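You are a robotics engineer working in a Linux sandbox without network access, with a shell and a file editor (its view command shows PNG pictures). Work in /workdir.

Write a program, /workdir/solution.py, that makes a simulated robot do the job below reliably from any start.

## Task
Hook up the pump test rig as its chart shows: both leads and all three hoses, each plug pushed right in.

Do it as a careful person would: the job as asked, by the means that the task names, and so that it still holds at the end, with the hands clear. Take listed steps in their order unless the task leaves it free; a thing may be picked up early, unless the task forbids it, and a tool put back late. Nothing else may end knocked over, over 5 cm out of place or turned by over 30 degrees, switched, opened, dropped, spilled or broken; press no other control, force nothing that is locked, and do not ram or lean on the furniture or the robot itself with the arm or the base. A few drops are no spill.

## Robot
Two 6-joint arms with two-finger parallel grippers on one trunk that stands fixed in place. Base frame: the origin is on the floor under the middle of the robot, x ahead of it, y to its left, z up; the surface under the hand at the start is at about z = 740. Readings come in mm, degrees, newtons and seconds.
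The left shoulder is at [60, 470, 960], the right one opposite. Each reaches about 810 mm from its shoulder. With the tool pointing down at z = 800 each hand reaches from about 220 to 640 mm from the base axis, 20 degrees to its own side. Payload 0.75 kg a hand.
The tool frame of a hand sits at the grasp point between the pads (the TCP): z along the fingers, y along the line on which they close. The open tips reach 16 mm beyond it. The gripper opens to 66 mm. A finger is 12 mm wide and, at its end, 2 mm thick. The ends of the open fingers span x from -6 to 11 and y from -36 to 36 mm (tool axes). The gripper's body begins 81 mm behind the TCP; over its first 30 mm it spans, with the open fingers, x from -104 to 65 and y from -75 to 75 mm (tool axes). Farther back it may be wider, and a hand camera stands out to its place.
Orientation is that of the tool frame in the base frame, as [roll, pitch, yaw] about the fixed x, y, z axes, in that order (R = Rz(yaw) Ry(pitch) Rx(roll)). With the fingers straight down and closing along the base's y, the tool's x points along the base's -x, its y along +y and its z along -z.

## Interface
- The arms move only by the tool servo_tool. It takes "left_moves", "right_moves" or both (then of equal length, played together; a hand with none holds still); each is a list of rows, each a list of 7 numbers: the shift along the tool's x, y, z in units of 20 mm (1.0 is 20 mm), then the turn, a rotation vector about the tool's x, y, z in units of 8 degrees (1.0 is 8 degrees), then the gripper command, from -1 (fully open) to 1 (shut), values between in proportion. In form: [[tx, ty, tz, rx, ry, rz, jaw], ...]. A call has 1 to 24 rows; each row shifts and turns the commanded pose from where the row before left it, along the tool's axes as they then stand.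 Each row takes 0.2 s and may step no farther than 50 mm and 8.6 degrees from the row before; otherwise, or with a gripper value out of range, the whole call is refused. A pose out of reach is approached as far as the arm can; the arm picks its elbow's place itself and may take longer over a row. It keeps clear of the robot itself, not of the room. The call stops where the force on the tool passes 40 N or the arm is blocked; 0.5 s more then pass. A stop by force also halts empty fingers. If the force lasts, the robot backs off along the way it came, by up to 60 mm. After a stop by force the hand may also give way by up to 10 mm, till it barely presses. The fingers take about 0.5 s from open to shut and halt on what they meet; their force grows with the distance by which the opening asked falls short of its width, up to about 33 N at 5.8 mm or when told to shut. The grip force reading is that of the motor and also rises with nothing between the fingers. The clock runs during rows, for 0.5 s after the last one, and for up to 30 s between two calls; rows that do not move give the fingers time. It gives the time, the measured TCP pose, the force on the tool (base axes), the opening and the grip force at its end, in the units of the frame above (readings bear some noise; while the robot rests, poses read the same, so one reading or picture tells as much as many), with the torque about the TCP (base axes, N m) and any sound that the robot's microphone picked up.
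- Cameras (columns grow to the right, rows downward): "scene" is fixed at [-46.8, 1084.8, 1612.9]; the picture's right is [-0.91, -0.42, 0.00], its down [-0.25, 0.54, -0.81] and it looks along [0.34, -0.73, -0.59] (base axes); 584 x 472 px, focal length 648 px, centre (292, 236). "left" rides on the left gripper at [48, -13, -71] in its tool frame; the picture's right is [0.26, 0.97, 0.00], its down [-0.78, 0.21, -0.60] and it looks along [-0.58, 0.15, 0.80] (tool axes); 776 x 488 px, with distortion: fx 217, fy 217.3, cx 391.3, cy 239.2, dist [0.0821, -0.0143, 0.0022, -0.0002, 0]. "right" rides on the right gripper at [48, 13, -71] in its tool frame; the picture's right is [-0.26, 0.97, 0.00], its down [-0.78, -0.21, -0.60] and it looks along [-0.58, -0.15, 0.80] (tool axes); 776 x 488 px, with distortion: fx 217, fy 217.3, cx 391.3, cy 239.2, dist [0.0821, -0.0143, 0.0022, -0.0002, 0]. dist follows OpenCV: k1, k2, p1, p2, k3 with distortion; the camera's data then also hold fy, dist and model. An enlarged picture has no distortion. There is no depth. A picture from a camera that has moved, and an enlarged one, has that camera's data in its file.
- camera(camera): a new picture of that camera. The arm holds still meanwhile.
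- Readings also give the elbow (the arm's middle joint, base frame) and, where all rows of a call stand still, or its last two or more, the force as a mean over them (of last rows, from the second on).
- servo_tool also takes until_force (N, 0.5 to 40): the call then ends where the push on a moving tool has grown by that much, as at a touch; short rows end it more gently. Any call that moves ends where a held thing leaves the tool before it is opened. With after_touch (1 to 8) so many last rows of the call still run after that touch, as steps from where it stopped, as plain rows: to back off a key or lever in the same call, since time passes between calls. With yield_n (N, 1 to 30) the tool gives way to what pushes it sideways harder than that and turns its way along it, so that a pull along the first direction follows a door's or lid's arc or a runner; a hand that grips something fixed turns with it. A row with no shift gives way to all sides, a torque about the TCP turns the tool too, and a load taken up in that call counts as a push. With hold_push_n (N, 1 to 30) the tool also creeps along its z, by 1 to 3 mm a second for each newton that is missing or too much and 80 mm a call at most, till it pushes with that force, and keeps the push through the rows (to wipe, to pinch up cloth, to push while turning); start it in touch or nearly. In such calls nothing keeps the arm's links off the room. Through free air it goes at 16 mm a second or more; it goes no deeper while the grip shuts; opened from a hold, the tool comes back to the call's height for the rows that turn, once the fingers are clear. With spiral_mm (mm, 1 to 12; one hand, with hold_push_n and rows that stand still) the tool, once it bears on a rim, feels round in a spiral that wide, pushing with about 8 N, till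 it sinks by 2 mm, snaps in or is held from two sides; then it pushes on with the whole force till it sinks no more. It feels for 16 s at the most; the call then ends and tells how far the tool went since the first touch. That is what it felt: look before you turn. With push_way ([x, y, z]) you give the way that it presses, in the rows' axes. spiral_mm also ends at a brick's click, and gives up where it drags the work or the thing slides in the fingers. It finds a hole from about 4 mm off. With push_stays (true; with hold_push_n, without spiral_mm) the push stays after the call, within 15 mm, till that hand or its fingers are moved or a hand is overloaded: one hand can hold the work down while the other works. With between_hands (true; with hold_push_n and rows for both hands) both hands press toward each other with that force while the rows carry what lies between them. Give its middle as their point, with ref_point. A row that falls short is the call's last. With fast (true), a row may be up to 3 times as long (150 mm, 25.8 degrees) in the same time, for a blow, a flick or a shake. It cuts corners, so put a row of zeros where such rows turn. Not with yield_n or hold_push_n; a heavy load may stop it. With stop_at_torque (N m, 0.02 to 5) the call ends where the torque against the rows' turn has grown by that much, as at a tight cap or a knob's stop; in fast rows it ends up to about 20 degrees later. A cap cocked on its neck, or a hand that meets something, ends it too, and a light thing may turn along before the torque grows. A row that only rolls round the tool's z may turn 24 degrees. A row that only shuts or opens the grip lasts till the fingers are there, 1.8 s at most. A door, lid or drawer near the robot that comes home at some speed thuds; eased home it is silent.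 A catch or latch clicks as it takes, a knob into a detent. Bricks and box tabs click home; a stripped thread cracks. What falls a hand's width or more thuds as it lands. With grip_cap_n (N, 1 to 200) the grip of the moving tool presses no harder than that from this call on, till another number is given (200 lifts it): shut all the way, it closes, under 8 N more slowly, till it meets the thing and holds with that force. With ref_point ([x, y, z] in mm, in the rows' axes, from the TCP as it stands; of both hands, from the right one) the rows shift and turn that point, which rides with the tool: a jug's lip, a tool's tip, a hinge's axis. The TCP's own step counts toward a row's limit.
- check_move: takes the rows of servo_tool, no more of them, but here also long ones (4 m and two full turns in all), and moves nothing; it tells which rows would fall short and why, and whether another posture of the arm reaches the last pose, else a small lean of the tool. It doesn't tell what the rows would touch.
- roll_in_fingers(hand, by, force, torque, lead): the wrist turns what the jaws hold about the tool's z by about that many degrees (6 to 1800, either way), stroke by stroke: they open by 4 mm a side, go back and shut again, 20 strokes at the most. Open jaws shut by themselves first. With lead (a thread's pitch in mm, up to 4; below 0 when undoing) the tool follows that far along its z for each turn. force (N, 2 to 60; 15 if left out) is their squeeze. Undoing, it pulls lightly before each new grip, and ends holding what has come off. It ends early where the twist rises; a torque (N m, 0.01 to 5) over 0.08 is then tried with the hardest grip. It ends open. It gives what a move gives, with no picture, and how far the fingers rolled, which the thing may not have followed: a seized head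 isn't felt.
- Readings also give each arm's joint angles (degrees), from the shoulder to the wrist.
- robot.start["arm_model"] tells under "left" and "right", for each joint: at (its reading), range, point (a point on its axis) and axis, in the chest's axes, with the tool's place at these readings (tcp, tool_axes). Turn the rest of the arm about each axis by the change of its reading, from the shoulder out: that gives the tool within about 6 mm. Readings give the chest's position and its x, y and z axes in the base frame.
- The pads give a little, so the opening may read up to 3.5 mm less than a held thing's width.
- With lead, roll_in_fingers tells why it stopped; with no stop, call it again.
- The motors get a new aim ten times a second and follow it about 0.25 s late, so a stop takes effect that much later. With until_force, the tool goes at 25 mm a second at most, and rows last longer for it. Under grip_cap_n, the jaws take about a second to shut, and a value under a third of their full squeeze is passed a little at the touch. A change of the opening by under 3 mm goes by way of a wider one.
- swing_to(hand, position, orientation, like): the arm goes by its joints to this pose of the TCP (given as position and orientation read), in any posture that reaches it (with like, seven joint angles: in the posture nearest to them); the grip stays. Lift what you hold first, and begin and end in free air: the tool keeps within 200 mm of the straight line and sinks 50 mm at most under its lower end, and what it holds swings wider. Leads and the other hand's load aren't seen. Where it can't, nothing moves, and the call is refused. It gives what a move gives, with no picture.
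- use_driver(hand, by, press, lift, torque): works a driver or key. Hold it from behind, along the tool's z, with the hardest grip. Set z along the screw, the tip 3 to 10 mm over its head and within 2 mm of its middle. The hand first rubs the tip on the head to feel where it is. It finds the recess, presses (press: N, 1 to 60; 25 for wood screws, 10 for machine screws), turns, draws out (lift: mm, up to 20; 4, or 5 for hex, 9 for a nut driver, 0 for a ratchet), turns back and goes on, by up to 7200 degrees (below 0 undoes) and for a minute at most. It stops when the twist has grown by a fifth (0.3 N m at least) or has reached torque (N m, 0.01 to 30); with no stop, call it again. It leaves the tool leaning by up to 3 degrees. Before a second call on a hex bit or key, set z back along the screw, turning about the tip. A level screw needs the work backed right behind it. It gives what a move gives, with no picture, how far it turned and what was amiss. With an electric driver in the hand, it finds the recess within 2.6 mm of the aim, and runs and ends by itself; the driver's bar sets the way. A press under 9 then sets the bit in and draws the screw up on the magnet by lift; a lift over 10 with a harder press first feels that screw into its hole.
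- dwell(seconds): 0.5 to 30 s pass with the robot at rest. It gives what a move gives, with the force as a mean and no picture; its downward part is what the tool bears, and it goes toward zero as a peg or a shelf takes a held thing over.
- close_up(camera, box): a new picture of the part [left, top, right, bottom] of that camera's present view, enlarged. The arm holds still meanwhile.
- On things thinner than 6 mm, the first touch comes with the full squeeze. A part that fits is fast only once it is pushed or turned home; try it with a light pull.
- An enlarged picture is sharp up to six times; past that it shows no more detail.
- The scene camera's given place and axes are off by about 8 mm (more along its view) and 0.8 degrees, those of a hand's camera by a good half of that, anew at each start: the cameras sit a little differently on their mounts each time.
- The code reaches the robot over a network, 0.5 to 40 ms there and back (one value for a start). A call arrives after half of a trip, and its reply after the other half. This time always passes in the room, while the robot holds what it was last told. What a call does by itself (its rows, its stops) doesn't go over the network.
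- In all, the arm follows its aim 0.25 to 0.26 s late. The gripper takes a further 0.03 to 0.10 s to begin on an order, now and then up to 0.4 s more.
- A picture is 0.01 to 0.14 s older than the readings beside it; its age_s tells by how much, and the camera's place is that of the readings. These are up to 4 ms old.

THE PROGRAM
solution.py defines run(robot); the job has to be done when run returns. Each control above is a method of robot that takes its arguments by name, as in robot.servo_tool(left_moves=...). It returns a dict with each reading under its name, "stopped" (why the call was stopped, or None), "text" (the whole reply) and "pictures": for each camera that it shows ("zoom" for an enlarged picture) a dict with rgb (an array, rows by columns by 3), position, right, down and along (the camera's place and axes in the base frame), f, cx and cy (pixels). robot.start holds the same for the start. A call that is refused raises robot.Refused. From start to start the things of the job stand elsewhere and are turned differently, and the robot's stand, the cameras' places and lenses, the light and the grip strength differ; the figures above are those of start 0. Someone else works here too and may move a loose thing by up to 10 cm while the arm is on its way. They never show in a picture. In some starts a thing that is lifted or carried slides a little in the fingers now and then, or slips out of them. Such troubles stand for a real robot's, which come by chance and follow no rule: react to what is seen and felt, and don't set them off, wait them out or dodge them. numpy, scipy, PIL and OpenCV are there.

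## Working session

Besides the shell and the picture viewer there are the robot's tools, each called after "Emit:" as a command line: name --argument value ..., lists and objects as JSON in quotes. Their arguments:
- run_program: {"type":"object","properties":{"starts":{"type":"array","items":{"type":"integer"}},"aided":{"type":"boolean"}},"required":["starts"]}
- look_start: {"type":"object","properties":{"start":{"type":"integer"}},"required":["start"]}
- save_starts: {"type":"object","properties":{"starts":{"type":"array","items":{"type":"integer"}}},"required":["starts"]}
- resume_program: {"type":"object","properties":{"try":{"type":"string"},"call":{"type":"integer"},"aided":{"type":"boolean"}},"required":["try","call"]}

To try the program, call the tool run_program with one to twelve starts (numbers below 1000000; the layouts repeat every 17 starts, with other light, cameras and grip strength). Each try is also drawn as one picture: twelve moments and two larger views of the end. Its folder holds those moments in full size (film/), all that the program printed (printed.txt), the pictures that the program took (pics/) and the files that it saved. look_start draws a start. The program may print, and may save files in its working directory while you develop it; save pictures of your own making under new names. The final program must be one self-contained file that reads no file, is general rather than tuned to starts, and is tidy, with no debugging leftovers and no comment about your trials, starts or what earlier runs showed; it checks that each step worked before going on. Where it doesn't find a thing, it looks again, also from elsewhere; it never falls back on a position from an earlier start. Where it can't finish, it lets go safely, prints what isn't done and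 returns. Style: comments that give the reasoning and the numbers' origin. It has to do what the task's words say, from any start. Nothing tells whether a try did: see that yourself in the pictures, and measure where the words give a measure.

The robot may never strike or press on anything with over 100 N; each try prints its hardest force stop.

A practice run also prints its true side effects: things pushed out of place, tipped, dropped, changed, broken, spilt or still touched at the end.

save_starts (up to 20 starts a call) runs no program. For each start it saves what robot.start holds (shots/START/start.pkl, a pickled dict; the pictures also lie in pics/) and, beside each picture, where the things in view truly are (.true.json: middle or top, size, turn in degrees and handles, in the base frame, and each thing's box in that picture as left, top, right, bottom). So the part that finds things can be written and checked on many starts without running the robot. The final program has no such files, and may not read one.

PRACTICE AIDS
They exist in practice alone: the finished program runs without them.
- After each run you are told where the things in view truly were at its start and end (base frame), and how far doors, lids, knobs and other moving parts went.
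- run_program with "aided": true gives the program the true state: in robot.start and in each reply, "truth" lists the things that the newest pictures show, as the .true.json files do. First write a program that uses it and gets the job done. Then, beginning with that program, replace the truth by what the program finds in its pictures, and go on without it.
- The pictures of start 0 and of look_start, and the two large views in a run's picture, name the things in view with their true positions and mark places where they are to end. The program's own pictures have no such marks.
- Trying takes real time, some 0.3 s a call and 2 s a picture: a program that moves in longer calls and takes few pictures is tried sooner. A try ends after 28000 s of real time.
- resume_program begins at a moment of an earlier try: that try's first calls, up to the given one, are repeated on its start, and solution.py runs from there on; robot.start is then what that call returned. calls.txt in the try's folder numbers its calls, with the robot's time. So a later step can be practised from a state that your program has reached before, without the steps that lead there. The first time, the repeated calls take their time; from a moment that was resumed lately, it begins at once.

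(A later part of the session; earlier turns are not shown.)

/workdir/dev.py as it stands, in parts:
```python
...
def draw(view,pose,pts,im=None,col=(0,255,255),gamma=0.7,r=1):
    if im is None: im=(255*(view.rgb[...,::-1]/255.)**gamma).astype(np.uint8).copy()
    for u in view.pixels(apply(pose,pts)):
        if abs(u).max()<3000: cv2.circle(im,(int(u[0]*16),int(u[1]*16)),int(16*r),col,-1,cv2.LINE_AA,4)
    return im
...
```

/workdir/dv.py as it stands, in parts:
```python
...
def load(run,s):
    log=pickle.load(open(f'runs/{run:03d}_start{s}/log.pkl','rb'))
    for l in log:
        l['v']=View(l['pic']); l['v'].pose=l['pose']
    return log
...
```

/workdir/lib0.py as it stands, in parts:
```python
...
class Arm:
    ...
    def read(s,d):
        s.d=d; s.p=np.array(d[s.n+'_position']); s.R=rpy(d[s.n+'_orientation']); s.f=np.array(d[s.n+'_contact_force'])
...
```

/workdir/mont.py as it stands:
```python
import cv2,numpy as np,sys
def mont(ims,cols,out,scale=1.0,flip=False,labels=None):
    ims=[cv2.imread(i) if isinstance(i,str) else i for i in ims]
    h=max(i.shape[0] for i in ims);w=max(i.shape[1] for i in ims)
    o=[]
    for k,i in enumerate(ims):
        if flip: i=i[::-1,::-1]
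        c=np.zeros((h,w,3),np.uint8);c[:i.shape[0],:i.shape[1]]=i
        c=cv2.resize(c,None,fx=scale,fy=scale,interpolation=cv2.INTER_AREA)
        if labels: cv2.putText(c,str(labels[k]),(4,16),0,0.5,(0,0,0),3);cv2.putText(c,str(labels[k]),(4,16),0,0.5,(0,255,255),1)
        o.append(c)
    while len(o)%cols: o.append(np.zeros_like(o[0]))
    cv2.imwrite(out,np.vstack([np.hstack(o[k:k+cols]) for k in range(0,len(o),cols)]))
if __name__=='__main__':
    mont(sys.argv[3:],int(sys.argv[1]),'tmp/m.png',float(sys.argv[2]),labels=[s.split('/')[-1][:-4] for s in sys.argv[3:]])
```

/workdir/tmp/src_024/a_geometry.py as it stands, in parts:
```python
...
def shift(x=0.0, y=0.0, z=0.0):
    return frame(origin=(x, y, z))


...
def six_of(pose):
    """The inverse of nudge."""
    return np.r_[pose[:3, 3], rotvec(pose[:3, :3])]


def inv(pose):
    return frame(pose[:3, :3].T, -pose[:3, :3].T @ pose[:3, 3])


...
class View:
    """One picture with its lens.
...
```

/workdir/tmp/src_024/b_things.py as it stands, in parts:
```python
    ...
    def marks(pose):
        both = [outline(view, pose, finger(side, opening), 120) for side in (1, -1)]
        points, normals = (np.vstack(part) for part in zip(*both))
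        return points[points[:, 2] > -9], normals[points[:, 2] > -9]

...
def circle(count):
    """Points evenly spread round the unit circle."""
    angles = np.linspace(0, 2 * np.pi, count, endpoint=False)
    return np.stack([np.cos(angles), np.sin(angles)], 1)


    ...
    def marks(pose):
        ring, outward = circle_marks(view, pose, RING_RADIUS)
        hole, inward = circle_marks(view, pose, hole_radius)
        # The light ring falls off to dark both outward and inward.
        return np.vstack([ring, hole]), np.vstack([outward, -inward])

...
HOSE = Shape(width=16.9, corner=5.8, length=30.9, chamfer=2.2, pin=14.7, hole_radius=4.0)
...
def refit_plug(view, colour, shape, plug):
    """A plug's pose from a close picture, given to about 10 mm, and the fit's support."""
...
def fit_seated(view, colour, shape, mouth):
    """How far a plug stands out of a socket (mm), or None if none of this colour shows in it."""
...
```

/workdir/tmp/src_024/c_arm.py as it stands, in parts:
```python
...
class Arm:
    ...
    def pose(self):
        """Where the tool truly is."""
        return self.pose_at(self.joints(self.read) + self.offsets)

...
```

Emit:
run_program --starts '[1003,1004,1005,1006,1007,1008,1009,1010,1011]' --aided false

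```text
start 1003: the program ran to its end; ended at 735 s after 442 calls; force stops 0; side effects: none; picture: runs/024_start1003/film.png
truly, at the start (base frame, mm): red lead middle [328.0, 513.0, 743.0]; red power plug middle [443.0, 467.0, 748.0], turned -128.0 degrees; red power plug middle [399.0, 412.0, 748.0], turned -128.0 degrees; black lead middle [359.0, 279.0, 743.0]; black power plug middle [473.0, 328.0, 748.0], turned -83.0 degrees; black power plug middle [481.0, 259.0, 748.0], turned -83.0 degrees; blue hose middle [290.0, 243.0, 745.0]; blue hose plug middle [410.0, 205.0, 749.0], turned -123.0 degrees; blue hose plug middle [371.0, 148.0, 748.0], turned -124.0 degrees; yellow hose middle [338.0, 31.0, 744.0]; yellow hose plug middle [462.0, 48.0, 748.0], turned -99.0 degrees; yellow hose plug middle [452.0, -22.0, 748.0], turned -99.0 degrees; green hose middle [342.0, -143.0, 744.0]; green hose plug middle [444.0, -70.0, 748.0], turned -71.0 degrees; green hose plug middle [467.0, -136.0, 748.0], turned -71.0 degrees; cell pack middle [320.0, -305.0, 748.0], turned 0.0 degrees
truly, at the end (base frame, mm): red lead middle [396.0, 394.0, 772.0]; red power plug middle [510.0, 468.0, 792.0], turned -90.0 degrees; red power plug middle [510.0, 318.0, 792.0], turned -89.0 degrees; black lead middle [404.0, 314.0, 764.0]; black power plug middle [510.0, 408.0, 792.0], turned -90.0 degrees; black power plug middle [510.0, 229.0, 792.0], turned -90.0 degrees; blue hose middle [397.0, 104.0, 767.0]; blue hose plug middle [512.0, 173.0, 792.0], turned -90.0 degrees; blue hose plug middle [512.0, 38.0, 792.0], turned -90.0 degrees; yellow hose middle [408.0, -2.0, 769.0]; yellow hose plug middle [512.0, 117.0, 792.0], turned -90.0 degrees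; yellow hose plug middle [512.0, -120.0, 792.0], turned -90.0 degrees; green hose middle [398.0, -110.0, 766.0]; green hose plug middle [512.0, -32.0, 792.0], turned -90.0 degrees; green hose plug middle [512.0, -184.0, 792.0], turned -90.0 degrees; brown spares box right front ear middle [280.0, -471.0, 741.0], turned to -0.0 degrees (shut 90.0, open 0.0)
truly, parts that move: brown spares box right front ear turns from 90 (shut) to 0 (open) degrees: -0 at the start, -0 to -0 on the way, -0 at the end; brown spares box inner wall turns from 90 (shut) to 0 (open) degrees: -0 at the start, -0 to -0 on the way, -0 at the end; brown spares box wall top turns from 90 (shut) to 0 (open) degrees: -0 at the start, -0 to -0 on the way, -0 at the end
Setback with the red cable: the socket doesn't show
All ten plugs are seen right in.

start 1004: the program ran to its end; ended at 629 s after 411 calls; force stops 0; side effects: none; picture: runs/024_start1004/film.png
truly, at the start (base frame, mm): red lead middle [358.0, 455.0, 743.0]; red power plug middle [482.0, 451.0, 748.0], turned -108.0 degrees; red power plug middle [460.0, 384.0, 748.0], turned -108.0 degrees; black lead middle [353.0, 198.0, 743.0]; black power plug middle [434.0, 292.0, 748.0], turned -57.0 degrees; black power plug middle [472.0, 233.0, 748.0], turned -57.0 degrees; blue hose middle [397.0, 92.0, 744.0]; blue hose plug middle [508.0, 151.0, 748.0], turned -78.0 degrees; blue hose plug middle [522.0, 83.0, 748.0], turned -78.0 degrees; yellow hose middle [314.0, -34.0, 744.0]; yellow hose plug middle [439.0, -32.0, 748.0], turned -105.0 degrees; yellow hose plug middle [420.0, -100.0, 748.0], turned -105.0 degrees; green hose middle [333.0, -191.0, 744.0]; green hose plug middle [455.0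, -163.0, 748.0], turned -93.0 degrees; green hose plug middle [451.0, -233.0, 748.0], turned -93.0 degrees; cell pack middle [370.0, -355.0, 748.0], turned 0.0 degrees
truly, at the end (base frame, mm): red lead middle [448.0, 342.0, 767.0]; red power plug middle [560.0, 418.0, 792.0], turned -90.0 degrees; red power plug middle [560.0, 268.0, 792.0], turned -90.0 degrees; black lead middle [451.0, 269.0, 766.0]; black power plug middle [560.0, 358.0, 792.0], turned -90.0 degrees; black power plug middle [560.0, 179.0, 792.0], turned -90.0 degrees; blue hose middle [447.0, 56.0, 766.0]; blue hose plug middle [562.0, 123.0, 792.0], turned -90.0 degrees; blue hose plug middle [562.0, -12.0, 792.0], turned -90.0 degrees; yellow hose middle [458.0, -51.0, 771.0]; yellow hose plug middle [562.0, 67.0, 792.0], turned -89.0 degrees; yellow hose plug middle [562.0, -170.0, 792.0], turned -90.0 degrees; green hose middle [448.0, -159.0, 767.0]; green hose plug middle [562.0, -82.0, 792.0], turned -90.0 degrees; green hose plug middle [562.0, -234.0, 792.0], turned -90.0 degrees; brown spares box right front ear middle [330.0, -521.0, 741.0], turned to -0.0 degrees (shut 90.0, open 0.0)
truly, parts that move: brown spares box right front ear turns from 90 (shut) to 0 (open) degrees: -0 at the start, -0 to -0 on the way, -0 at the end; brown spares box inner wall turns from 90 (shut) to 0 (open) degrees: -0 at the start, -0 to -0 on the way, -0 at the end
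All ten plugs are seen right in.

start 1005: the program ran to its end; ended at 694 s after 424 calls; force stops 0; side effects: none; picture: runs/024_start1005/film.png
truly, at the start (base frame, mm): red lead middle [330.0, 461.0, 743.0]; red power plug middle [451.0, 435.0, 748.0], turned -118.0 degrees; red power plug middle [418.0, 374.0, 748.0], turned -118.0 degrees; black lead middle [289.0, 297.0, 743.0]; black power plug middle [413.0, 302.0, 748.0], turned -104.0 degrees; black power plug middle [395.0, 234.0, 748.0], turned -104.0 degrees; blue hose middle [339.0, 193.0, 744.0]; blue hose plug middle [468.0, 210.0, 748.0], turned -110.0 degrees; blue hose plug middle [445.0, 144.0, 748.0], turned -110.0 degrees; yellow hose middle [295.0, -34.0, 744.0]; yellow hose plug middle [409.0, 18.0, 748.0], turned -82.0 degrees; yellow hose plug middle [419.0, -51.0, 748.0], turned -82.0 degrees; green hose middle [260.0, -170.0, 744.0]; green hose plug middle [345.0, -78.0, 748.0], turned -59.0 degrees; green hose plug middle [381.0, -137.0, 748.0], turned -59.0 degrees; cell pack middle [320.0, -305.0, 748.0], turned 0.0 degrees
truly, at the end (base frame, mm): red lead middle [398.0, 394.0, 767.0]; red power plug middle [510.0, 468.0, 792.0], turned -90.0 degrees; red power plug middle [509.0, 318.0, 792.0], turned -89.0 degrees; black lead middle [400.0, 319.0, 766.0]; black power plug middle [510.0, 408.0, 791.0], turned -90.0 degrees; black power plug middle [510.0, 229.0, 792.0], turned -91.0 degrees; blue hose middle [400.0, 87.0, 768.0]; blue hose plug middle [512.0, 173.0, 792.0], turned -90.0 degrees; blue hose plug middle [512.0, 38.0, 792.0], turned -90.0 degrees; yellow hose middle [409.0, -2.0, 767.0]; yellow hose plug middle [512.0, 117.0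, 792.0], turned -89.0 degrees; yellow hose plug middle [512.0, -120.0, 792.0], turned -90.0 degrees; green hose middle [398.0, -107.0, 767.0]; green hose plug middle [512.0, -32.0, 792.0], turned -90.0 degrees; green hose plug middle [512.0, -184.0, 792.0], turned -90.0 degrees; brown spares box right front ear middle [280.0, -471.0, 741.0], turned to -0.0 degrees (shut 90.0, open 0.0)
truly, parts that move: brown spares box right front ear turns from 90 (shut) to 0 (open) degrees: -0 at the start, -0 to -0 on the way, -0 at the end
All ten plugs are seen right in.

start 1006: the program ran to its end; ended at 668 s after 415 calls; force stops 0; side effects: none; picture: runs/024_start1006/film.png
truly, at the start (base frame, mm): red lead middle [286.0, 348.0, 743.0]; red power plug middle [408.0, 326.0, 748.0], turned -117.0 degrees; red power plug middle [376.0, 264.0, 748.0], turned -117.0 degrees; black lead middle [271.0, 206.0, 743.0]; black power plug middle [395.0, 205.0, 748.0], turned -107.0 degrees; black power plug middle [374.0, 138.0, 748.0], turned -107.0 degrees; blue hose middle [299.0, 7.0, 744.0]; blue hose plug middle [423.0, 26.0, 748.0], turned -98.0 degrees; blue hose plug middle [413.0, -44.0, 748.0], turned -98.0 degrees; yellow hose middle [278.0, -232.0, 744.0]; yellow hose plug middle [348.0, -129.0, 748.0], turned -50.0 degrees; yellow hose plug middle [393.0, -183.0, 748.0], turned -50.0 degrees; green hose middle [269.0, -337.0, 744.0]; green hose plug middle [365.0, -256.0, 748.0], turned -66.0 degrees; green hose plug middle [394.0, -320.0, 748.0], turned -66.0 degrees; cell pack middle [270.0, -455.0, 748.0], turned 0.0 degrees
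truly, at the end (base frame, mm): red lead middle [348.0, 244.0, 766.0]; red power plug middle [460.0, 318.0, 792.0], turned -90.0 degrees; red power plug middle [460.0, 168.0, 792.0], turned -90.0 degrees; black lead middle [351.0, 167.0, 766.0]; black power plug middle [460.0, 258.0, 792.0], turned -90.0 degrees; black power plug middle [460.0, 79.0, 792.0], turned -89.0 degrees; blue hose middle [347.0, -43.0, 767.0]; blue hose plug middle [462.0, 23.0, 792.0], turned -90.0 degrees; blue hose plug middle [462.0, -112.0, 792.0], turned -90.0 degrees; yellow hose middle [358.0, -150.0, 770.0]; yellow hose plug middle [462.0, -33.0, 792.0], turned -90.0 degrees; yellow hose plug middle [462.0, -270.0, 792.0], turned -90.0 degrees; green hose middle [348.0, -259.0, 767.0]; green hose plug middle [462.0, -182.0, 792.0], turned -90.0 degrees; green hose plug middle [462.0, -334.0, 792.0], turned -90.0 degrees; cell pack middle [270.0, -455.0, 748.0], turned 0.0 degrees
All ten plugs are seen right in.

start 1007: the program ran to its end; ended at 695 s after 428 calls; force stops 0; side effects: none; picture: runs/024_start1007/film.png
truly, at the start (base frame, mm): red lead middle [274.0, 368.0, 744.0]; red power plug middle [381.0, 441.0, 748.0], turned -67.0 degrees; red power plug middle [391.0, 371.0, 748.0], turned -72.0 degrees; black lead middle [317.0, 285.0, 743.0]; black power plug middle [438.0, 304.0, 748.0], turned -96.0 degrees; black power plug middle [430.0, 234.0, 748.0], turned -98.0 degrees; blue hose middle [327.0, 182.0, 744.0]; blue hose plug middle [446.0, 138.0, 748.0], turned -128.0 degrees; blue hose plug middle [402.0, 84.0, 748.0], turned -128.0 degrees; yellow hose middle [294.0, -46.0, 744.0]; yellow hose plug middle [399.0, 23.0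, 748.0], turned -72.0 degrees; yellow hose plug middle [420.0, -43.0, 748.0], turned -72.0 degrees; green hose middle [299.0, -246.0, 744.0]; green hose plug middle [379.0, -150.0, 748.0], turned -56.0 degrees; green hose plug middle [418.0, -208.0, 748.0], turned -56.0 degrees; cell pack middle [320.0, -355.0, 748.0], turned 0.0 degrees
truly, at the end (base frame, mm): red lead middle [397.0, 345.0, 767.0]; red power plug middle [509.0, 418.0, 792.0], turned -90.0 degrees; red power plug middle [510.0, 268.0, 792.0], turned -90.0 degrees; black lead middle [400.0, 268.0, 766.0]; black power plug middle [510.0, 358.0, 792.0], turned -90.0 degrees; black power plug middle [510.0, 179.0, 792.0], turned -90.0 degrees; blue hose middle [397.0, 53.0, 768.0]; blue hose plug middle [512.0, 123.0, 792.0], turned -89.0 degrees; blue hose plug middle [512.0, -12.0, 792.0], turned -90.0 degrees; yellow hose middle [408.0, -51.0, 771.0]; yellow hose plug middle [512.0, 67.0, 792.0], turned -90.0 degrees; yellow hose plug middle [512.0, -170.0, 792.0], turned -91.0 degrees; green hose middle [398.0, -159.0, 766.0]; green hose plug middle [512.0, -82.0, 792.0], turned -90.0 degrees; green hose plug middle [512.0, -234.0, 792.0], turned -90.0 degrees; brown spares box right front ear middle [280.0, -521.0, 741.0], turned to -0.0 degrees (shut 90.0, open 0.0)
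truly, parts that move: brown spares box right front ear turns from 90 (shut) to 0 (open) degrees: -0 at the start, -0 to -0 on the way, -0 at the end
All ten plugs are seen right in.

start 1008: the program ran to its end; ended at 764 s after 470 calls; force stops 0; side effects: none; picture: runs/024_start1008/film.png
truly, at the start (base frame, mm): red lead middle [358.0, 350.0, 743.0]; red power plug middle [442.0, 442.0, 748.0], turned -59.0 degrees; red power plug middle [477.0, 382.0, 748.0], turned -57.0 degrees; black lead middle [306.0, 247.0, 743.0]; black power plug middle [421.0, 285.0, 748.0], turned -86.0 degrees; black power plug middle [427.0, 232.0, 748.0], turned -84.0 degrees; blue hose middle [291.0, 143.0, 744.0]; blue hose plug middle [419.0, 131.0, 748.0], turned -101.0 degrees; blue hose plug middle [388.0, 72.0, 748.0], turned -112.0 degrees; yellow hose middle [334.0, 0.0, 744.0]; yellow hose plug middle [453.0, -44.0, 748.0], turned -125.0 degrees; yellow hose plug middle [409.0, -98.0, 748.0], turned -125.0 degrees; green hose middle [354.0, -215.0, 744.0]; green hose plug middle [479.0, -211.0, 748.0], turned -104.0 degrees; green hose plug middle [462.0, -279.0, 748.0], turned -104.0 degrees; cell pack middle [320.0, -355.0, 748.0], turned 0.0 degrees
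truly, at the end (base frame, mm): red lead middle [397.0, 346.0, 768.0]; red power plug middle [510.0, 418.0, 792.0], turned -90.0 degrees; red power plug middle [510.0, 268.0, 792.0], turned -90.0 degrees; black lead middle [401.0, 267.0, 766.0]; black power plug middle [510.0, 358.0, 792.0], turned -90.0 degrees; black power plug middle [510.0, 179.0, 792.0], turned -90.0 degrees; blue hose middle [397.0, 56.0, 767.0]; blue hose plug middle [512.0, 123.0, 792.0], turned -90.0 degrees; blue hose plug middle [512.0, -12.0, 791.0], turned -89.0 degrees; yellow hose middle [409.0, -50.0, 765.0]; yellow hose plug middle [512.0, 67.0, 792.0], turned -89.0 degrees; yellow hose plug middle [512.0, -170.0, 791.0], turned -91.0 degrees; green hose middle [398.0, -160.0, 766.0]; green hose plug middle [512.0, -82.0, 792.0], turned -90.0 degrees; green hose plug middle [512.0, -234.0, 792.0], turned -89.0 degrees; brown spares box right front ear middle [280.0, -521.0, 741.0], turned to -0.0 degrees (shut 90.0, open 0.0)
truly, parts that move: brown spares box right front ear turns from 90 (shut) to 0 (open) degrees: -0 at the start, -0 to -0 on the way, -0 at the end
Setback with the black cable: the plug doesn't show where it was seen
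All ten plugs are seen right in.

start 1009: the program ran to its end; ended at 647 s after 417 calls; force stops 0; side effects: none; picture: runs/024_start1009/film.png
truly, at the start (base frame, mm): red lead middle [276.0, 326.0, 743.0]; red power plug middle [395.0, 357.0, 748.0], turned -92.0 degrees; red power plug middle [393.0, 287.0, 748.0], turned -92.0 degrees; black lead middle [328.0, 128.0, 743.0]; black power plug middle [430.0, 198.0, 748.0], turned -72.0 degrees; black power plug middle [452.0, 131.0, 748.0], turned -72.0 degrees; blue hose middle [304.0, 66.0, 746.0]; blue hose plug middle [426.0, 87.0, 749.0], turned -100.0 degrees; blue hose plug middle [421.0, 16.0, 748.0], turned -94.0 degrees; yellow hose middle [268.0, -137.0, 744.0]; yellow hose plug middle [383.0, -87.0, 748.0], turned -83.0 degrees; yellow hose plug middle [392.0, -156.0, 748.0], turned -83.0 degrees; green hose middle [287.0, -277.0, 744.0]; green hose plug middle [401.0, -225.0, 748.0], turned -82.0 degrees; green hose plug middle [411.0, -295.0, 748.0], turned -82.0 degrees; cell pack middle [320.0, -405.0, 748.0], turned 0.0 degrees
truly, at the end (base frame, mm): red lead middle [398.0, 294.0, 766.0]; red power plug middle [510.0, 368.0, 792.0], turned -90.0 degrees; red power plug middle [510.0, 218.0, 792.0], turned -90.0 degrees; black lead middle [400.0, 218.0, 767.0]; black power plug middle [510.0, 308.0, 792.0], turned -90.0 degrees; black power plug middle [510.0, 129.0, 792.0], turned -90.0 degrees; blue hose middle [397.0, 7.0, 767.0]; blue hose plug middle [512.0, 73.0, 792.0], turned -90.0 degrees; blue hose plug middle [512.0, -62.0, 792.0], turned -90.0 degrees; yellow hose middle [408.0, -100.0, 770.0]; yellow hose plug middle [512.0, 17.0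, 792.0], turned -90.0 degrees; yellow hose plug middle [512.0, -220.0, 792.0], turned -90.0 degrees; green hose middle [398.0, -209.0, 767.0]; green hose plug middle [512.0, -132.0, 792.0], turned -90.0 degrees; green hose plug middle [512.0, -284.0, 792.0], turned -90.0 degrees; cell pack middle [320.0, -405.0, 748.0], turned 0.0 degrees
All ten plugs are seen right in.

start 1010: the program ran to its end; ended at 1072 s after 648 calls; force stops 0; side effects: none; picture: runs/024_start1010/film.png
truly, at the start (base frame, mm): red lead middle [390.0, 431.0, 743.0]; red power plug middle [513.0, 422.0, 748.0], turned -110.0 degrees; red power plug middle [489.0, 357.0, 748.0], turned -110.0 degrees; black lead middle [369.0, 283.0, 743.0]; black power plug middle [486.0, 243.0, 748.0], turned -125.0 degrees; black power plug middle [445.0, 186.0, 748.0], turned -125.0 degrees; blue hose middle [371.0, 46.0, 744.0]; blue hose plug middle [483.0, 103.0, 748.0], turned -79.0 degrees; blue hose plug middle [496.0, 35.0, 748.0], turned -78.0 degrees; yellow hose middle [284.0, -10.0, 746.0]; yellow hose plug middle [403.0, 33.0, 749.0], turned -88.0 degrees; yellow hose plug middle [406.0, -43.0, 748.0], turned -87.0 degrees; green hose middle [286.0, -176.0, 744.0]; green hose plug middle [406.0, -140.0, 748.0], turned -89.0 degrees; green hose plug middle [407.0, -210.0, 748.0], turned -89.0 degrees; cell pack middle [370.0, -355.0, 748.0], turned 0.0 degrees
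truly, at the end (base frame, mm): red lead middle [448.0, 345.0, 766.0]; red power plug middle [560.0, 418.0, 792.0], turned -90.0 degrees; red power plug middle [560.0, 268.0, 792.0], turned -90.0 degrees; black lead middle [450.0, 268.0, 766.0]; black power plug middle [560.0, 358.0, 791.0], turned -90.0 degrees; black power plug middle [560.0, 179.0, 792.0], turned -90.0 degrees; blue hose middle [447.0, 57.0, 766.0]; blue hose plug middle [562.0, 123.0, 792.0], turned -90.0 degrees; blue hose plug middle [562.0, -12.0, 792.0], turned -90.0 degrees; yellow hose middle [457.0, -51.0, 769.0]; yellow hose plug middle [562.0, 67.0, 791.0], turned -91.0 degrees; yellow hose plug middle [562.0, -170.0, 792.0], turned -91.0 degrees; green hose middle [448.0, -156.0, 767.0]; green hose plug middle [562.0, -82.0, 792.0], turned -90.0 degrees; green hose plug middle [562.0, -234.0, 792.0], turned -90.0 degrees; brown spares box right front ear middle [330.0, -521.0, 741.0], turned to -0.0 degrees (shut 90.0, open 0.0)
truly, parts that move: brown spares box right front ear turns from 90 (shut) to 0 (open) degrees: -0 at the start, -0 to -0 on the way, -0 at the end; brown spares box inner wall turns from 90 (shut) to 0 (open) degrees: -0 at the start, -0 to -0 on the way, -0 at the end
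Setback with the blue cable: the fingers don't get down beside the plug
Not done: yellow in PUMP OUT

start 1011: the program ran to its end; ended at 628 s after 418 calls; force stops 0; side effects: none; picture: runs/024_start1011/film.png
truly, at the start (base frame, mm): red lead middle [269.0, 248.0, 743.0]; red power plug middle [389.0, 278.0, 748.0], turned -93.0 degrees; red power plug middle [386.0, 208.0, 748.0], turned -93.0 degrees; black lead middle [317.0, 102.0, 743.0]; black power plug middle [429.0, 154.0, 748.0], turned -82.0 degrees; black power plug middle [439.0, 85.0, 748.0], turned -82.0 degrees; blue hose middle [355.0, -3.0, 744.0]; blue hose plug middle [473.0, 38.0, 748.0], turned -87.0 degrees; blue hose plug middle [477.0, -32.0, 748.0], turned -87.0 degrees; yellow hose middle [317.0, -195.0, 744.0]; yellow hose plug middle [409.0, -110.0, 748.0], turned -63.0 degrees; yellow hose plug middle [440.0, -172.0, 748.0], turned -63.0 degrees; green hose middle [349.0, -362.0, 744.0]; green hose plug middle [447.0, -284.0, 748.0], turned -67.0 degrees; green hose plug middle [473.0, -348.0, 748.0], turned -67.0 degrees
truly, at the end (base frame, mm): red lead middle [398.0, 244.0, 766.0]; red power plug middle [510.0, 318.0, 792.0], turned -90.0 degrees; red power plug middle [510.0, 168.0, 792.0], turned -90.0 degrees; black lead middle [400.0, 167.0, 767.0]; black power plug middle [510.0, 258.0, 792.0], turned -90.0 degrees; black power plug middle [510.0, 79.0, 792.0], turned -89.0 degrees; blue hose middle [397.0, -42.0, 766.0]; blue hose plug middle [512.0, 23.0, 792.0], turned -90.0 degrees; blue hose plug middle [512.0, -112.0, 792.0], turned -90.0 degrees; yellow hose middle [408.0, -151.0, 770.0]; yellow hose plug middle [512.0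, -33.0, 792.0], turned -90.0 degrees; yellow hose plug middle [512.0, -270.0, 792.0], turned -90.0 degrees; green hose middle [398.0, -259.0, 768.0]; green hose plug middle [512.0, -182.0, 792.0], turned -90.0 degrees; green hose plug middle [512.0, -334.0, 792.0], turned -90.0 degrees; cell pack middle [320.0, -455.0, 748.0], turned 0.0 degrees
All ten plugs are seen right in.
```

```bash
cd /workdir && sed -n 1,3p runs/024_start1010/calls.txt | cut -c1-200; ls runs/024_start1010/pics | grep -c png; ls runs/024_start1010/pics | grep png | sed 's/.png//' | tr '\n' ' ' | cut -c1-2500; echo; ls runs/024_start1003/pics | grep png | sed 's/.png//' | tr '\n' ' ' | cut -c1-1200; echo;  ls runs/024_start1008/pics | grep png | sed 's/.png//' | tr '\n' ' ' | cut -c1-1500; cat dev.py | head -30
```

```text
1 5.2 s servo_tool
2 8.4 s servo_tool
3 13.1 s servo_tool
128
000_left 000_right 000_scene 006_zoom 008_right 011_right 013_right 016_right 022_zoom 024_left 027_left 029_left 032_left 035_left 037_left 040_left 044_right 049_left 053_zoom 066_zoom 067_zoom 092_left 095_zoom 105_zoom 108_zoom 109_zoom 133_left 135_zoom 144_zoom 145_zoom 169_left 172_zoom 180_zoom 181_zoom 205_left 211_zoom 220_zoom 221_zoom 247_right 253_zoom 262_zoom 264_zoom 265_zoom 291_left 293_zoom 302_zoom 303_zoom 328_left 330_zoom 340_left 342_zoom 353_zoom 355_zoom 356_zoom 383_right 385_zoom 394_zoom 395_zoom 422_right 424_zoom 433_zoom 434_zoom 462_zoom 464_zoom 466_zoom 468_zoom 470_zoom 472_zoom 474_zoom 478_zoom 481_zoom 483_zoom 486_zoom 501_zoom 517_zoom 519_zoom 521_zoom 523_zoom 525_zoom 527_zoom 530_zoom 534_zoom 536_zoom 538_zoom 542_zoom 558_zoom 560_zoom 562_zoom 564_zoom 566_zoom 568_zoom 570_zoom 575_zoom 577_zoom 579_zoom 582_zoom 597_zoom 599_zoom 602_zoom 604_zoom 606_zoom 608_zoom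 610_zoom 614_zoom 616_zoom 618_zoom 622_zoom 638_zoom 640_zoom 642_zoom 644_zoom 646_zoom 648_zoom 650_zoom 654_zoom 657_zoom 659_zoom 663_zoom 680_zoom 682_zoom 684_zoom 686_zoom 688_zoom 691_zoom 693_zoom 697_zoom 699_zoom 701_zoom 

000_left 000_right 000_scene 007_zoom 009_right 012_right 014_right 017_right 023_zoom 025_left 028_left 030_left 033_left 036_left 038_left 041_left 044_left 047_zoom 057_zoom 058_zoom 085_left 088_zoom 098_zoom 099_zoom 122_left 125_zoom 137_zoom 138_zoom 161_left 165_zoom 177_zoom 178_zoom 189_left 193_zoom 205_zoom 206_zoom 230_right 232_zoom 241_zoom 242_zoom 269_right 271_zoom 280_zoom 281_zoom 306_right 310_zoom 319_zoom 320_zoom 346_left 352_zoom 361_zoom 362_zoom 391_left 394_zoom 402_zoom 403_zoom 430_left 432_zoom 442_zoom 443_zoom 467_zoom 469_zoom 472_zoom 474_zoom 476_zoom 478_zoom 480_zoom 482_zoom 486_zoom 488_zoom 

000_left 000_right 000_scene 006_zoom 008_right 011_right 013_right 016_right 022_zoom 024_left 027_left 029_left 032_left 035_left 037_left 040_left 046_right 050_left 054_zoom 064_zoom 065_zoom 087_left 090_zoom 099_zoom 100_zoom 124_left 126_left 128_left 130_left 133_left 135_zoom 144_zoom 145_zoom 168_left 170_left 173_zoom 175_zoom 177_zoom 180_left 182_zoom 191_zoom 192_zoom 216_right 218_zoom 227_zoom 228_zoom 256_right 258_zoom 267_zoom 268_zoom 295_left 298_zoom 306_zoom 307_zoom 334_left 336_zoom 345_zoom 346_zoom 376_right 379_zoom 387_zoom 388_zoom 413_right 415_zoom 426_zoom 427_zoom 455_zoom 457_zoom 459_zoom 461_zoom 463_zoom 465_zoom 467_zoom 472_zoom 474_zoom 476_zoom 478_zoom 496_zoom 498_zoom 500_zoom 502_zoom 504_zoom 506_zoom 508_zoom 512_zoom 514_zoom 517_zoom 
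import collections, numpy as np, cv2, pickle, glob, itertools, sys
from scipy.spatial.transform import Rotation
from mont import mont
np.set_printoptions(precision=2, suppress=True, linewidth=200)
def pose_of(read,h): return frame(Rotation.from_euler('xyz',read[h+'_orientation'],degrees=True).as_matrix(),read[h+'_position'])
def draw(view,pose,pts,im=None,col=(0,255,255),gamma=0.7,r=1):
    if im is None: im=(255*(view.rgb[...,::-1]/255.)**gamma).astype(np.uint8).copy()
    for u in view.pixels(apply(pose,pts)):
        if abs(u).max()<3000: cv2.circle(im,(int(u[0]*16),int(u[1]*16)),int(16*r),col,-1,cv2.LINE_AA,4)
    return im
def gn(f,x,it=15,step=0.02):
    x=np.array(x,float); lam=1e-3; r=f(x)
    for _ in range(it):
        r,J=slopes(f,x,step); H=J.T@J
        for _ in range(8):
            d=-np.linalg.solve(H+lam*np.diag(np.diag(H)+1e-6),J.T@r); r2=f(x+d)
            if r2@r2<r@r: x=x+d; lam/=4; break
            lam*=5
    return x
def rob(r,s): return np.sign(r)*s*np.sqrt(np.log1p((r/s)**2))
trace=lambda *a: None
```

```bash
cd /workdir && cat > pv.py <<'EOF'
import sys,glob,cv2,numpy as np
from mont import mont
ims=[];lab=[]
for a in sys.argv[1:]:
    r,s,*ns=map(int,a.split(','))
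    for n in ns:
        f=glob.glob(f'runs/{r:03d}_start{s}/pics/{n:03d}_*.png')[0]
        ims.append((255*(cv2.imread(f)/255.)**.7).astype(np.uint8)); lab.append(f'{s}/{n}')
mont(ims,3,'tmp/m.png',.6,flip=True,labels=lab)
EOF
python3 pv.py 24,1003,177,178,206 24,1008,170,173,177 24,1010,330,342,472,527,568,691
```

```text
(no output)
```

View /workdir/tmp/m.png

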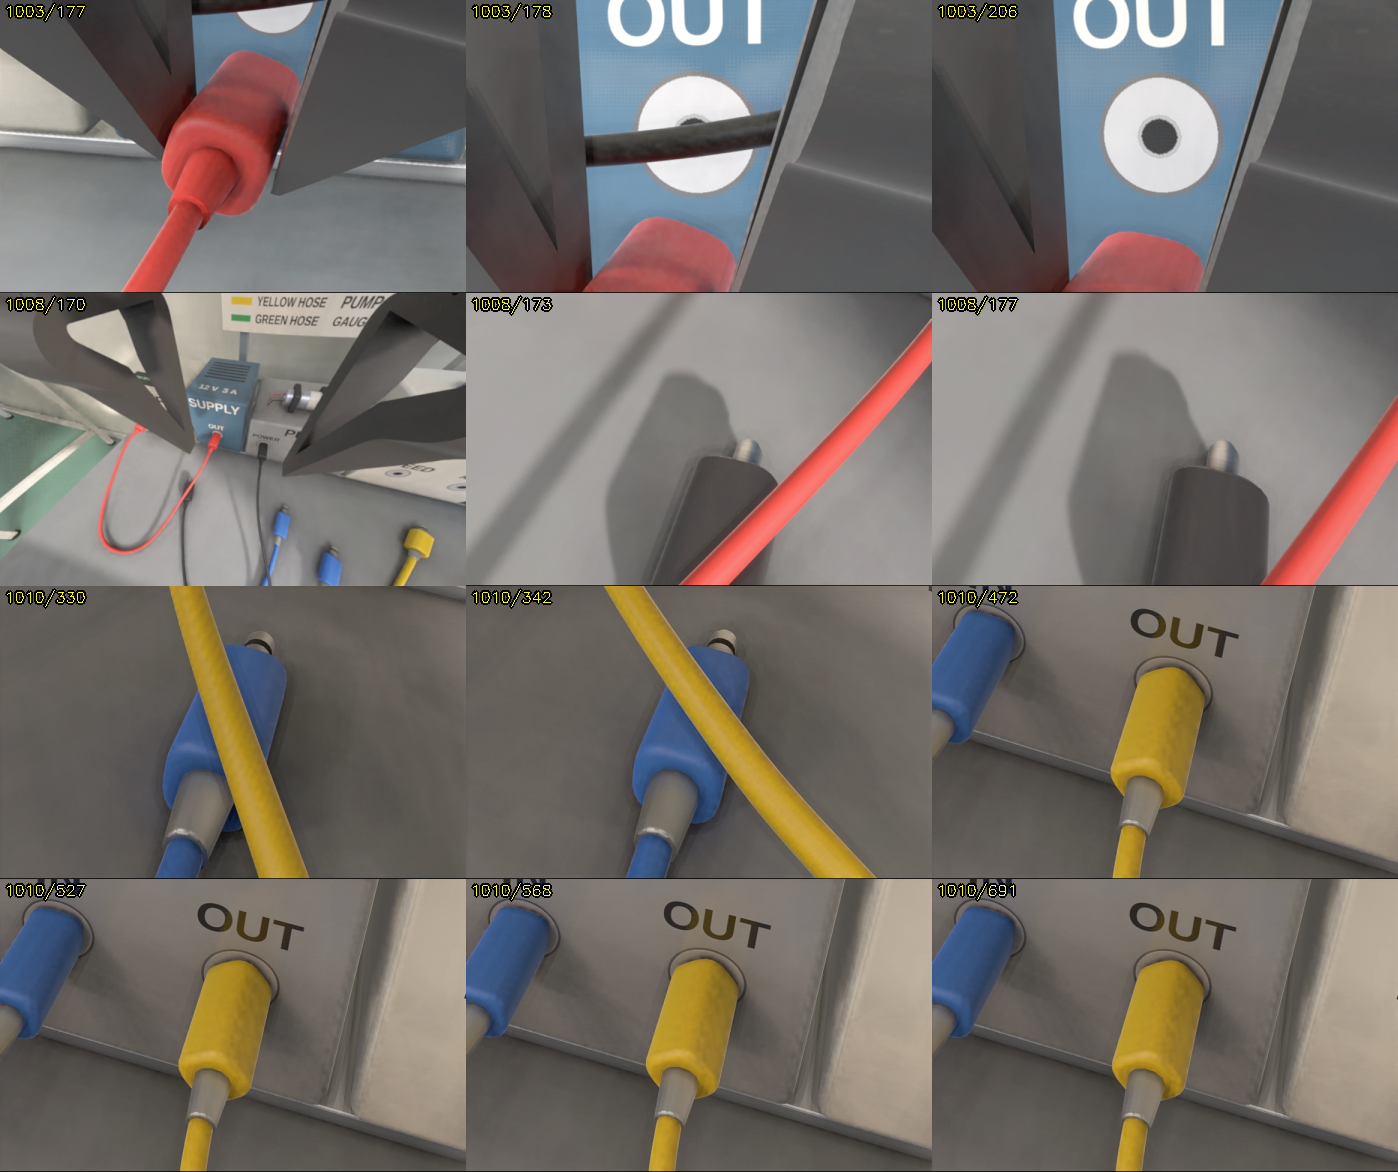

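```bash
cd /workdir && cat > t16.py <<'EOF'
exec(open('dv.py').read())
import json
from PIL import Image
def pic(r,s,n):
    f=glob.glob(f'runs/{r:03d}_start{s}/pics/{n:03d}_*.png')[0]
    d=json.load(open(f[:-4]+'.json')); d['rgb']=np.array(Image.open(f).convert('RGB')); return View(d)
ims=[];lab=[]
_fr=fit_ring
def fit_ring(*a):
    global last; last=_fr(*a); return last
for n in (472,527,568,608,648,691):
    v=pic(24,1010,n); eye=v.pose[:3,3]; ax=v.pose[:3,2]
    d=np.linalg.norm(np.array([560,67,791.3])-eye)
    mouth=shift(*(eye+ax*d+[15,0,0]))
    g=fit_seated(v,'yellow',HOSE,mouth); P,sup=refit_plug(v,'yellow',HOSE,mouth)
    print(n,g,sup,last[1],six_of(inv(mouth)@P))
    im=draw(v,inv(v.pose)@P,HOSE.marks(v,inv(v.pose)@P)[0],r=.7); im=draw(v,inv(v.pose)@last[0],11*np.c_[np.zeros(40),circle(40)],im,col=(0,0,255),r=.7)
    ims.append(cv2.resize(im[150:430,240:540],None,fx=2.4,fy=2.4,interpolation=cv2.INTER_CUBIC)); lab.append(str(n))
mont(ims[:3],3,'tmp/m.png',.7,flip=True,labels=lab)
EOF
OMP_NUM_THREADS=1 python3 t16.py
```

```text
Traceback (most recent call last):
  File "/workdir/t16.py", line 1, in <module>
    exec(open('dv.py').read())
    ~~~~^^^^^^^^^^^^^^^^^^^^^^
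  File "<string>", line 3, in <module>
  File "src/e_job.py", line 456, in <module>
    @contextlib.contextmanager
     ^^^^^^^^^^
NameError: name 'contextlib' is not defined. Did you forget to import 'contextlib'?
```

View /workdir/tmp/m.png

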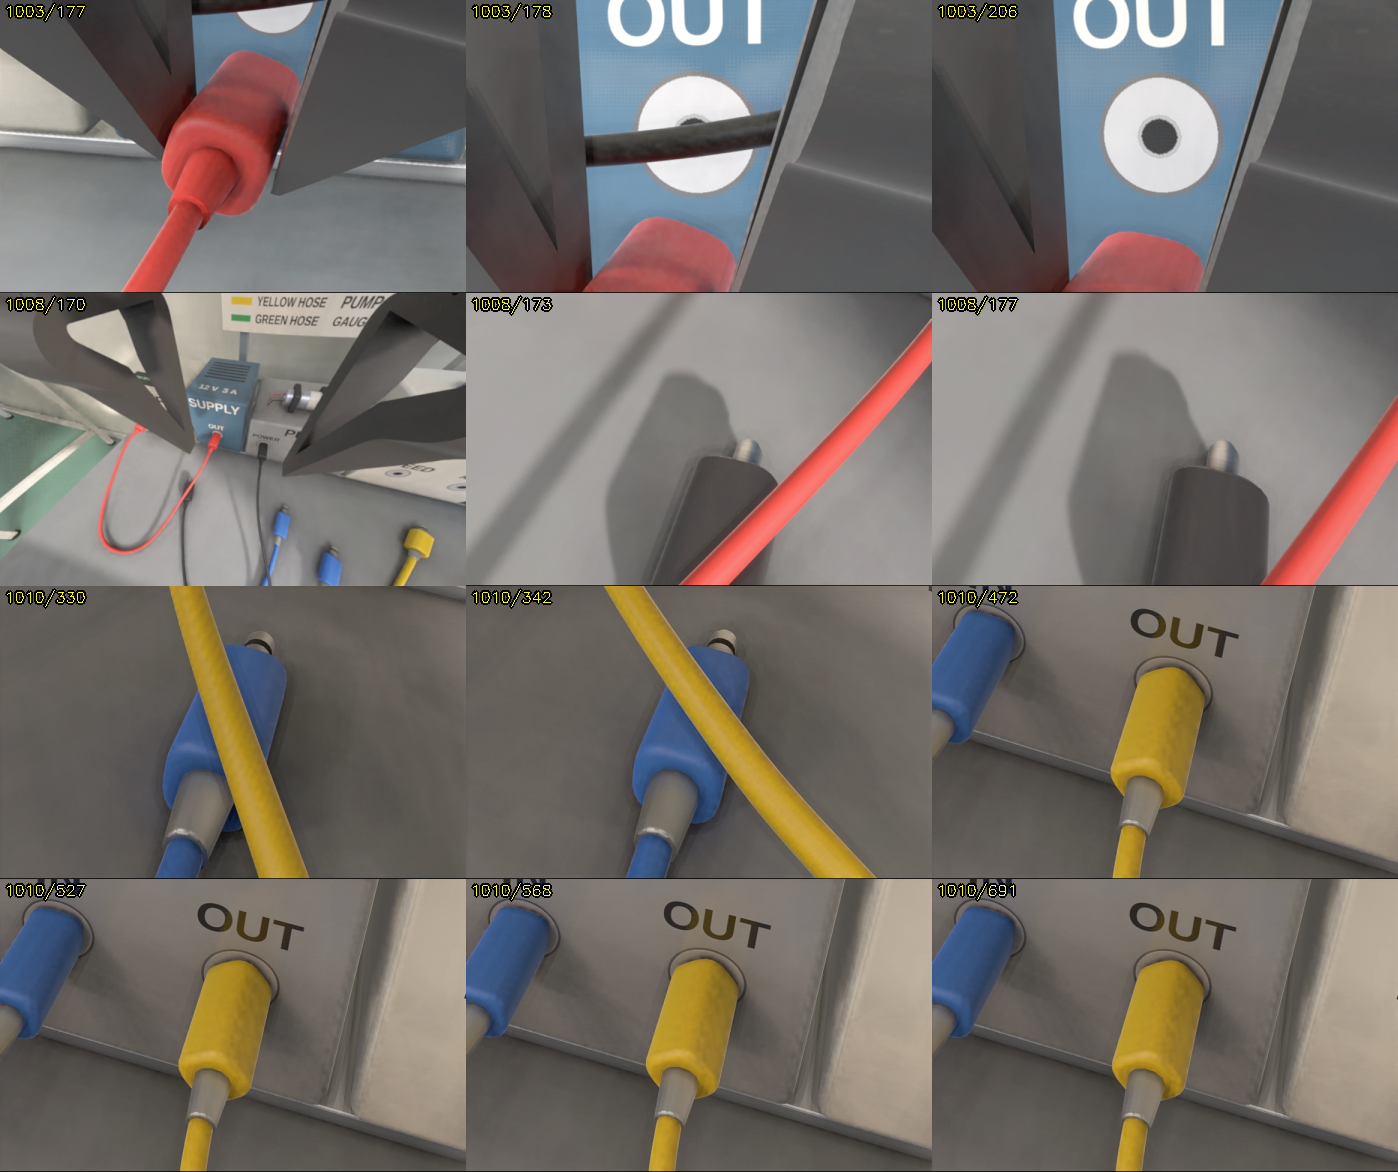

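```bash
cd /workdir && sed -i '1s/import collections,/import contextlib, collections,/' dev.py && OMP_NUM_THREADS=1 python3 t16.py
```

```text
Traceback (most recent call last):
  File "/workdir/t16.py", line 16, in <module>
    print(n,g,sup,last[1],six_of(inv(mouth)@P))
                  ^^^^
NameError: name 'last' is not defined. Did you mean: 'list'?
```

```bash
cd /workdir && cat runs/024_start1010/pics/472_zoom.json | tr -d ' \n' | cut -c1-500; echo; sed -i 's/^_fr=fit_ring/_fr=fit_ring; last=(np.eye(4),0)/' t16.py; OMP_NUM_THREADS=1 python3 t16.py
```

```text
{"position":[421.8,56.3,980.8],"right":[-0.2233,0.9677,-0.1175],"down":[0.3972,0.2005,0.8956],"along":[0.8902,0.1533,-0.4291],"f":1316.2,"cx":371.9,"cy":969.3,"age_s":0.087}

472 None 0.0 0 [-7.12 10.89 -6.87 -0.    0.   10.  ]
527 None 0.0 0 [ -2.32 -10.15  -4.07  -0.     0.    10.  ]
568 None 0.0 0 [ -3.52  -6.91 -13.15  -0.     0.     5.  ]
608 None 0.0 0 [-2.28 -7.92 -3.71  0.   -0.   10.  ]
648 None 0.0 0 [-0.38  7.99  5.93  0.   -0.    5.  ]
691 None 0.0 0 [ -1.33 -11.2   -2.36   0.    -0.     5.  ]
```

```bash
cd /workdir && sed -i 's/ax=v.pose\[:3,2\]/ax=v.pose[:3,:3]@v.rays(v.size\/2)/' t16.py; OMP_NUM_THREADS=1 python3 t16.py
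```

```text
472 0.8530794531372541 0.96138984 0.71875 [ 1.32  1.15 -4.09 -0.    2.74  0.01]
527 0.8138416213362121 0.98268366 0.75 [ 1.49  1.45 -4.17 -0.    2.75  0.16]
568 0.8605263803636223 0.98571426 0.71875 [ 1.86  1.27 -4.04 -0.01  2.91  0.26]
608 0.8652275845365187 0.9850093 0.75 [ 1.21  0.97 -4.15 -0.    2.68  0.16]
648 0.9039560696413735 0.993452 0.6875 [ 1.43  1.37 -4.1  -0.    2.56  0.05]
691 0.8944413063154903 0.98571426 0.75 [ 1.37  1.32 -3.99 -0.02  2.8   0.75]
```

View /workdir/tmp/m.png

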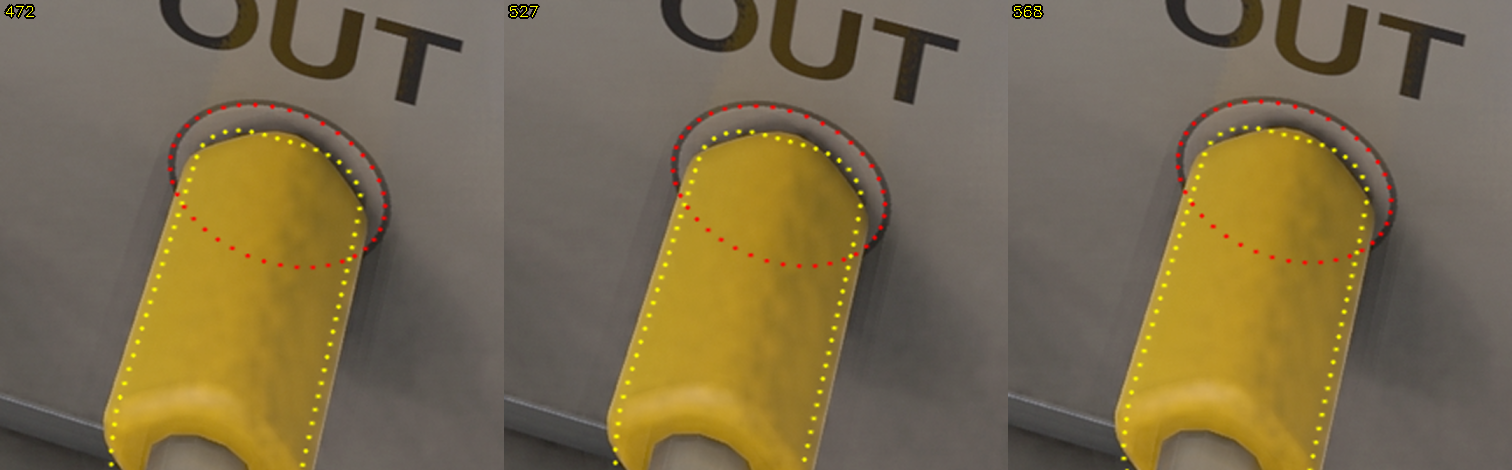

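```bash
cd /workdir && cat > t17.py <<'EOF'
import glob,re,collections,numpy as np
worst=[];ends=[];steps=[]
for f in sorted(glob.glob('runs/0*_start*/log.txt')):
    if int(f[5:8])<20: continue
    seq=[]
    for l in list(open(f))+['']:
        if l.startswith('    a'):
            seq.append([float(x) for x in l[l.index('[')+1:l.index(']')].split()])
        elif seq:
            a=np.array(seq); seq=[]
            cuts=np.flatnonzero(np.diff(a[:,0])<-4)+1
            for a in np.split(a,cuts):
                d=a[:,0]; miss=np.hypot(a[:,1],a[:,2]); ahead=np.clip(2-.4*d-1.2*miss,.5,2)
                lag=np.cumsum(ahead[:-1])-(d[1:]-d[0]); worst.append(lag.max() if len(lag) else 0); ends.append(d[-1]); steps.append(len(d))
print(len(worst),np.percentile(worst,[50,90,99,100]).round(1),np.percentile(ends,[0,1,5,50,100]).round(1),collections.Counter(steps))
EOF
python3 t17.py; grep -h "inspect" runs/02[0-3]_start*/log.txt | awk '{print $NF}' | grep -v None | sort -n | awk '{a[NR]=$1} END{for(i=NR-22;i<=NR;i++) printf "%s ",a[i]; print NR}'
```

```text
190 [0.8 1.6 2.5 3.4] [-1.4  0.   0.1  0.6  2.4] Counter({8: 98, 7: 62, 9: 25, 10: 3, 6: 2})
0.41 0.41 0.42 0.42 0.44 0.5 0.52 0.56 0.56 0.58 0.59 0.61 0.62 0.69 0.7 0.76 0.8 0.99 1.0 1.26 1.84 2.06 2.4 319
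```

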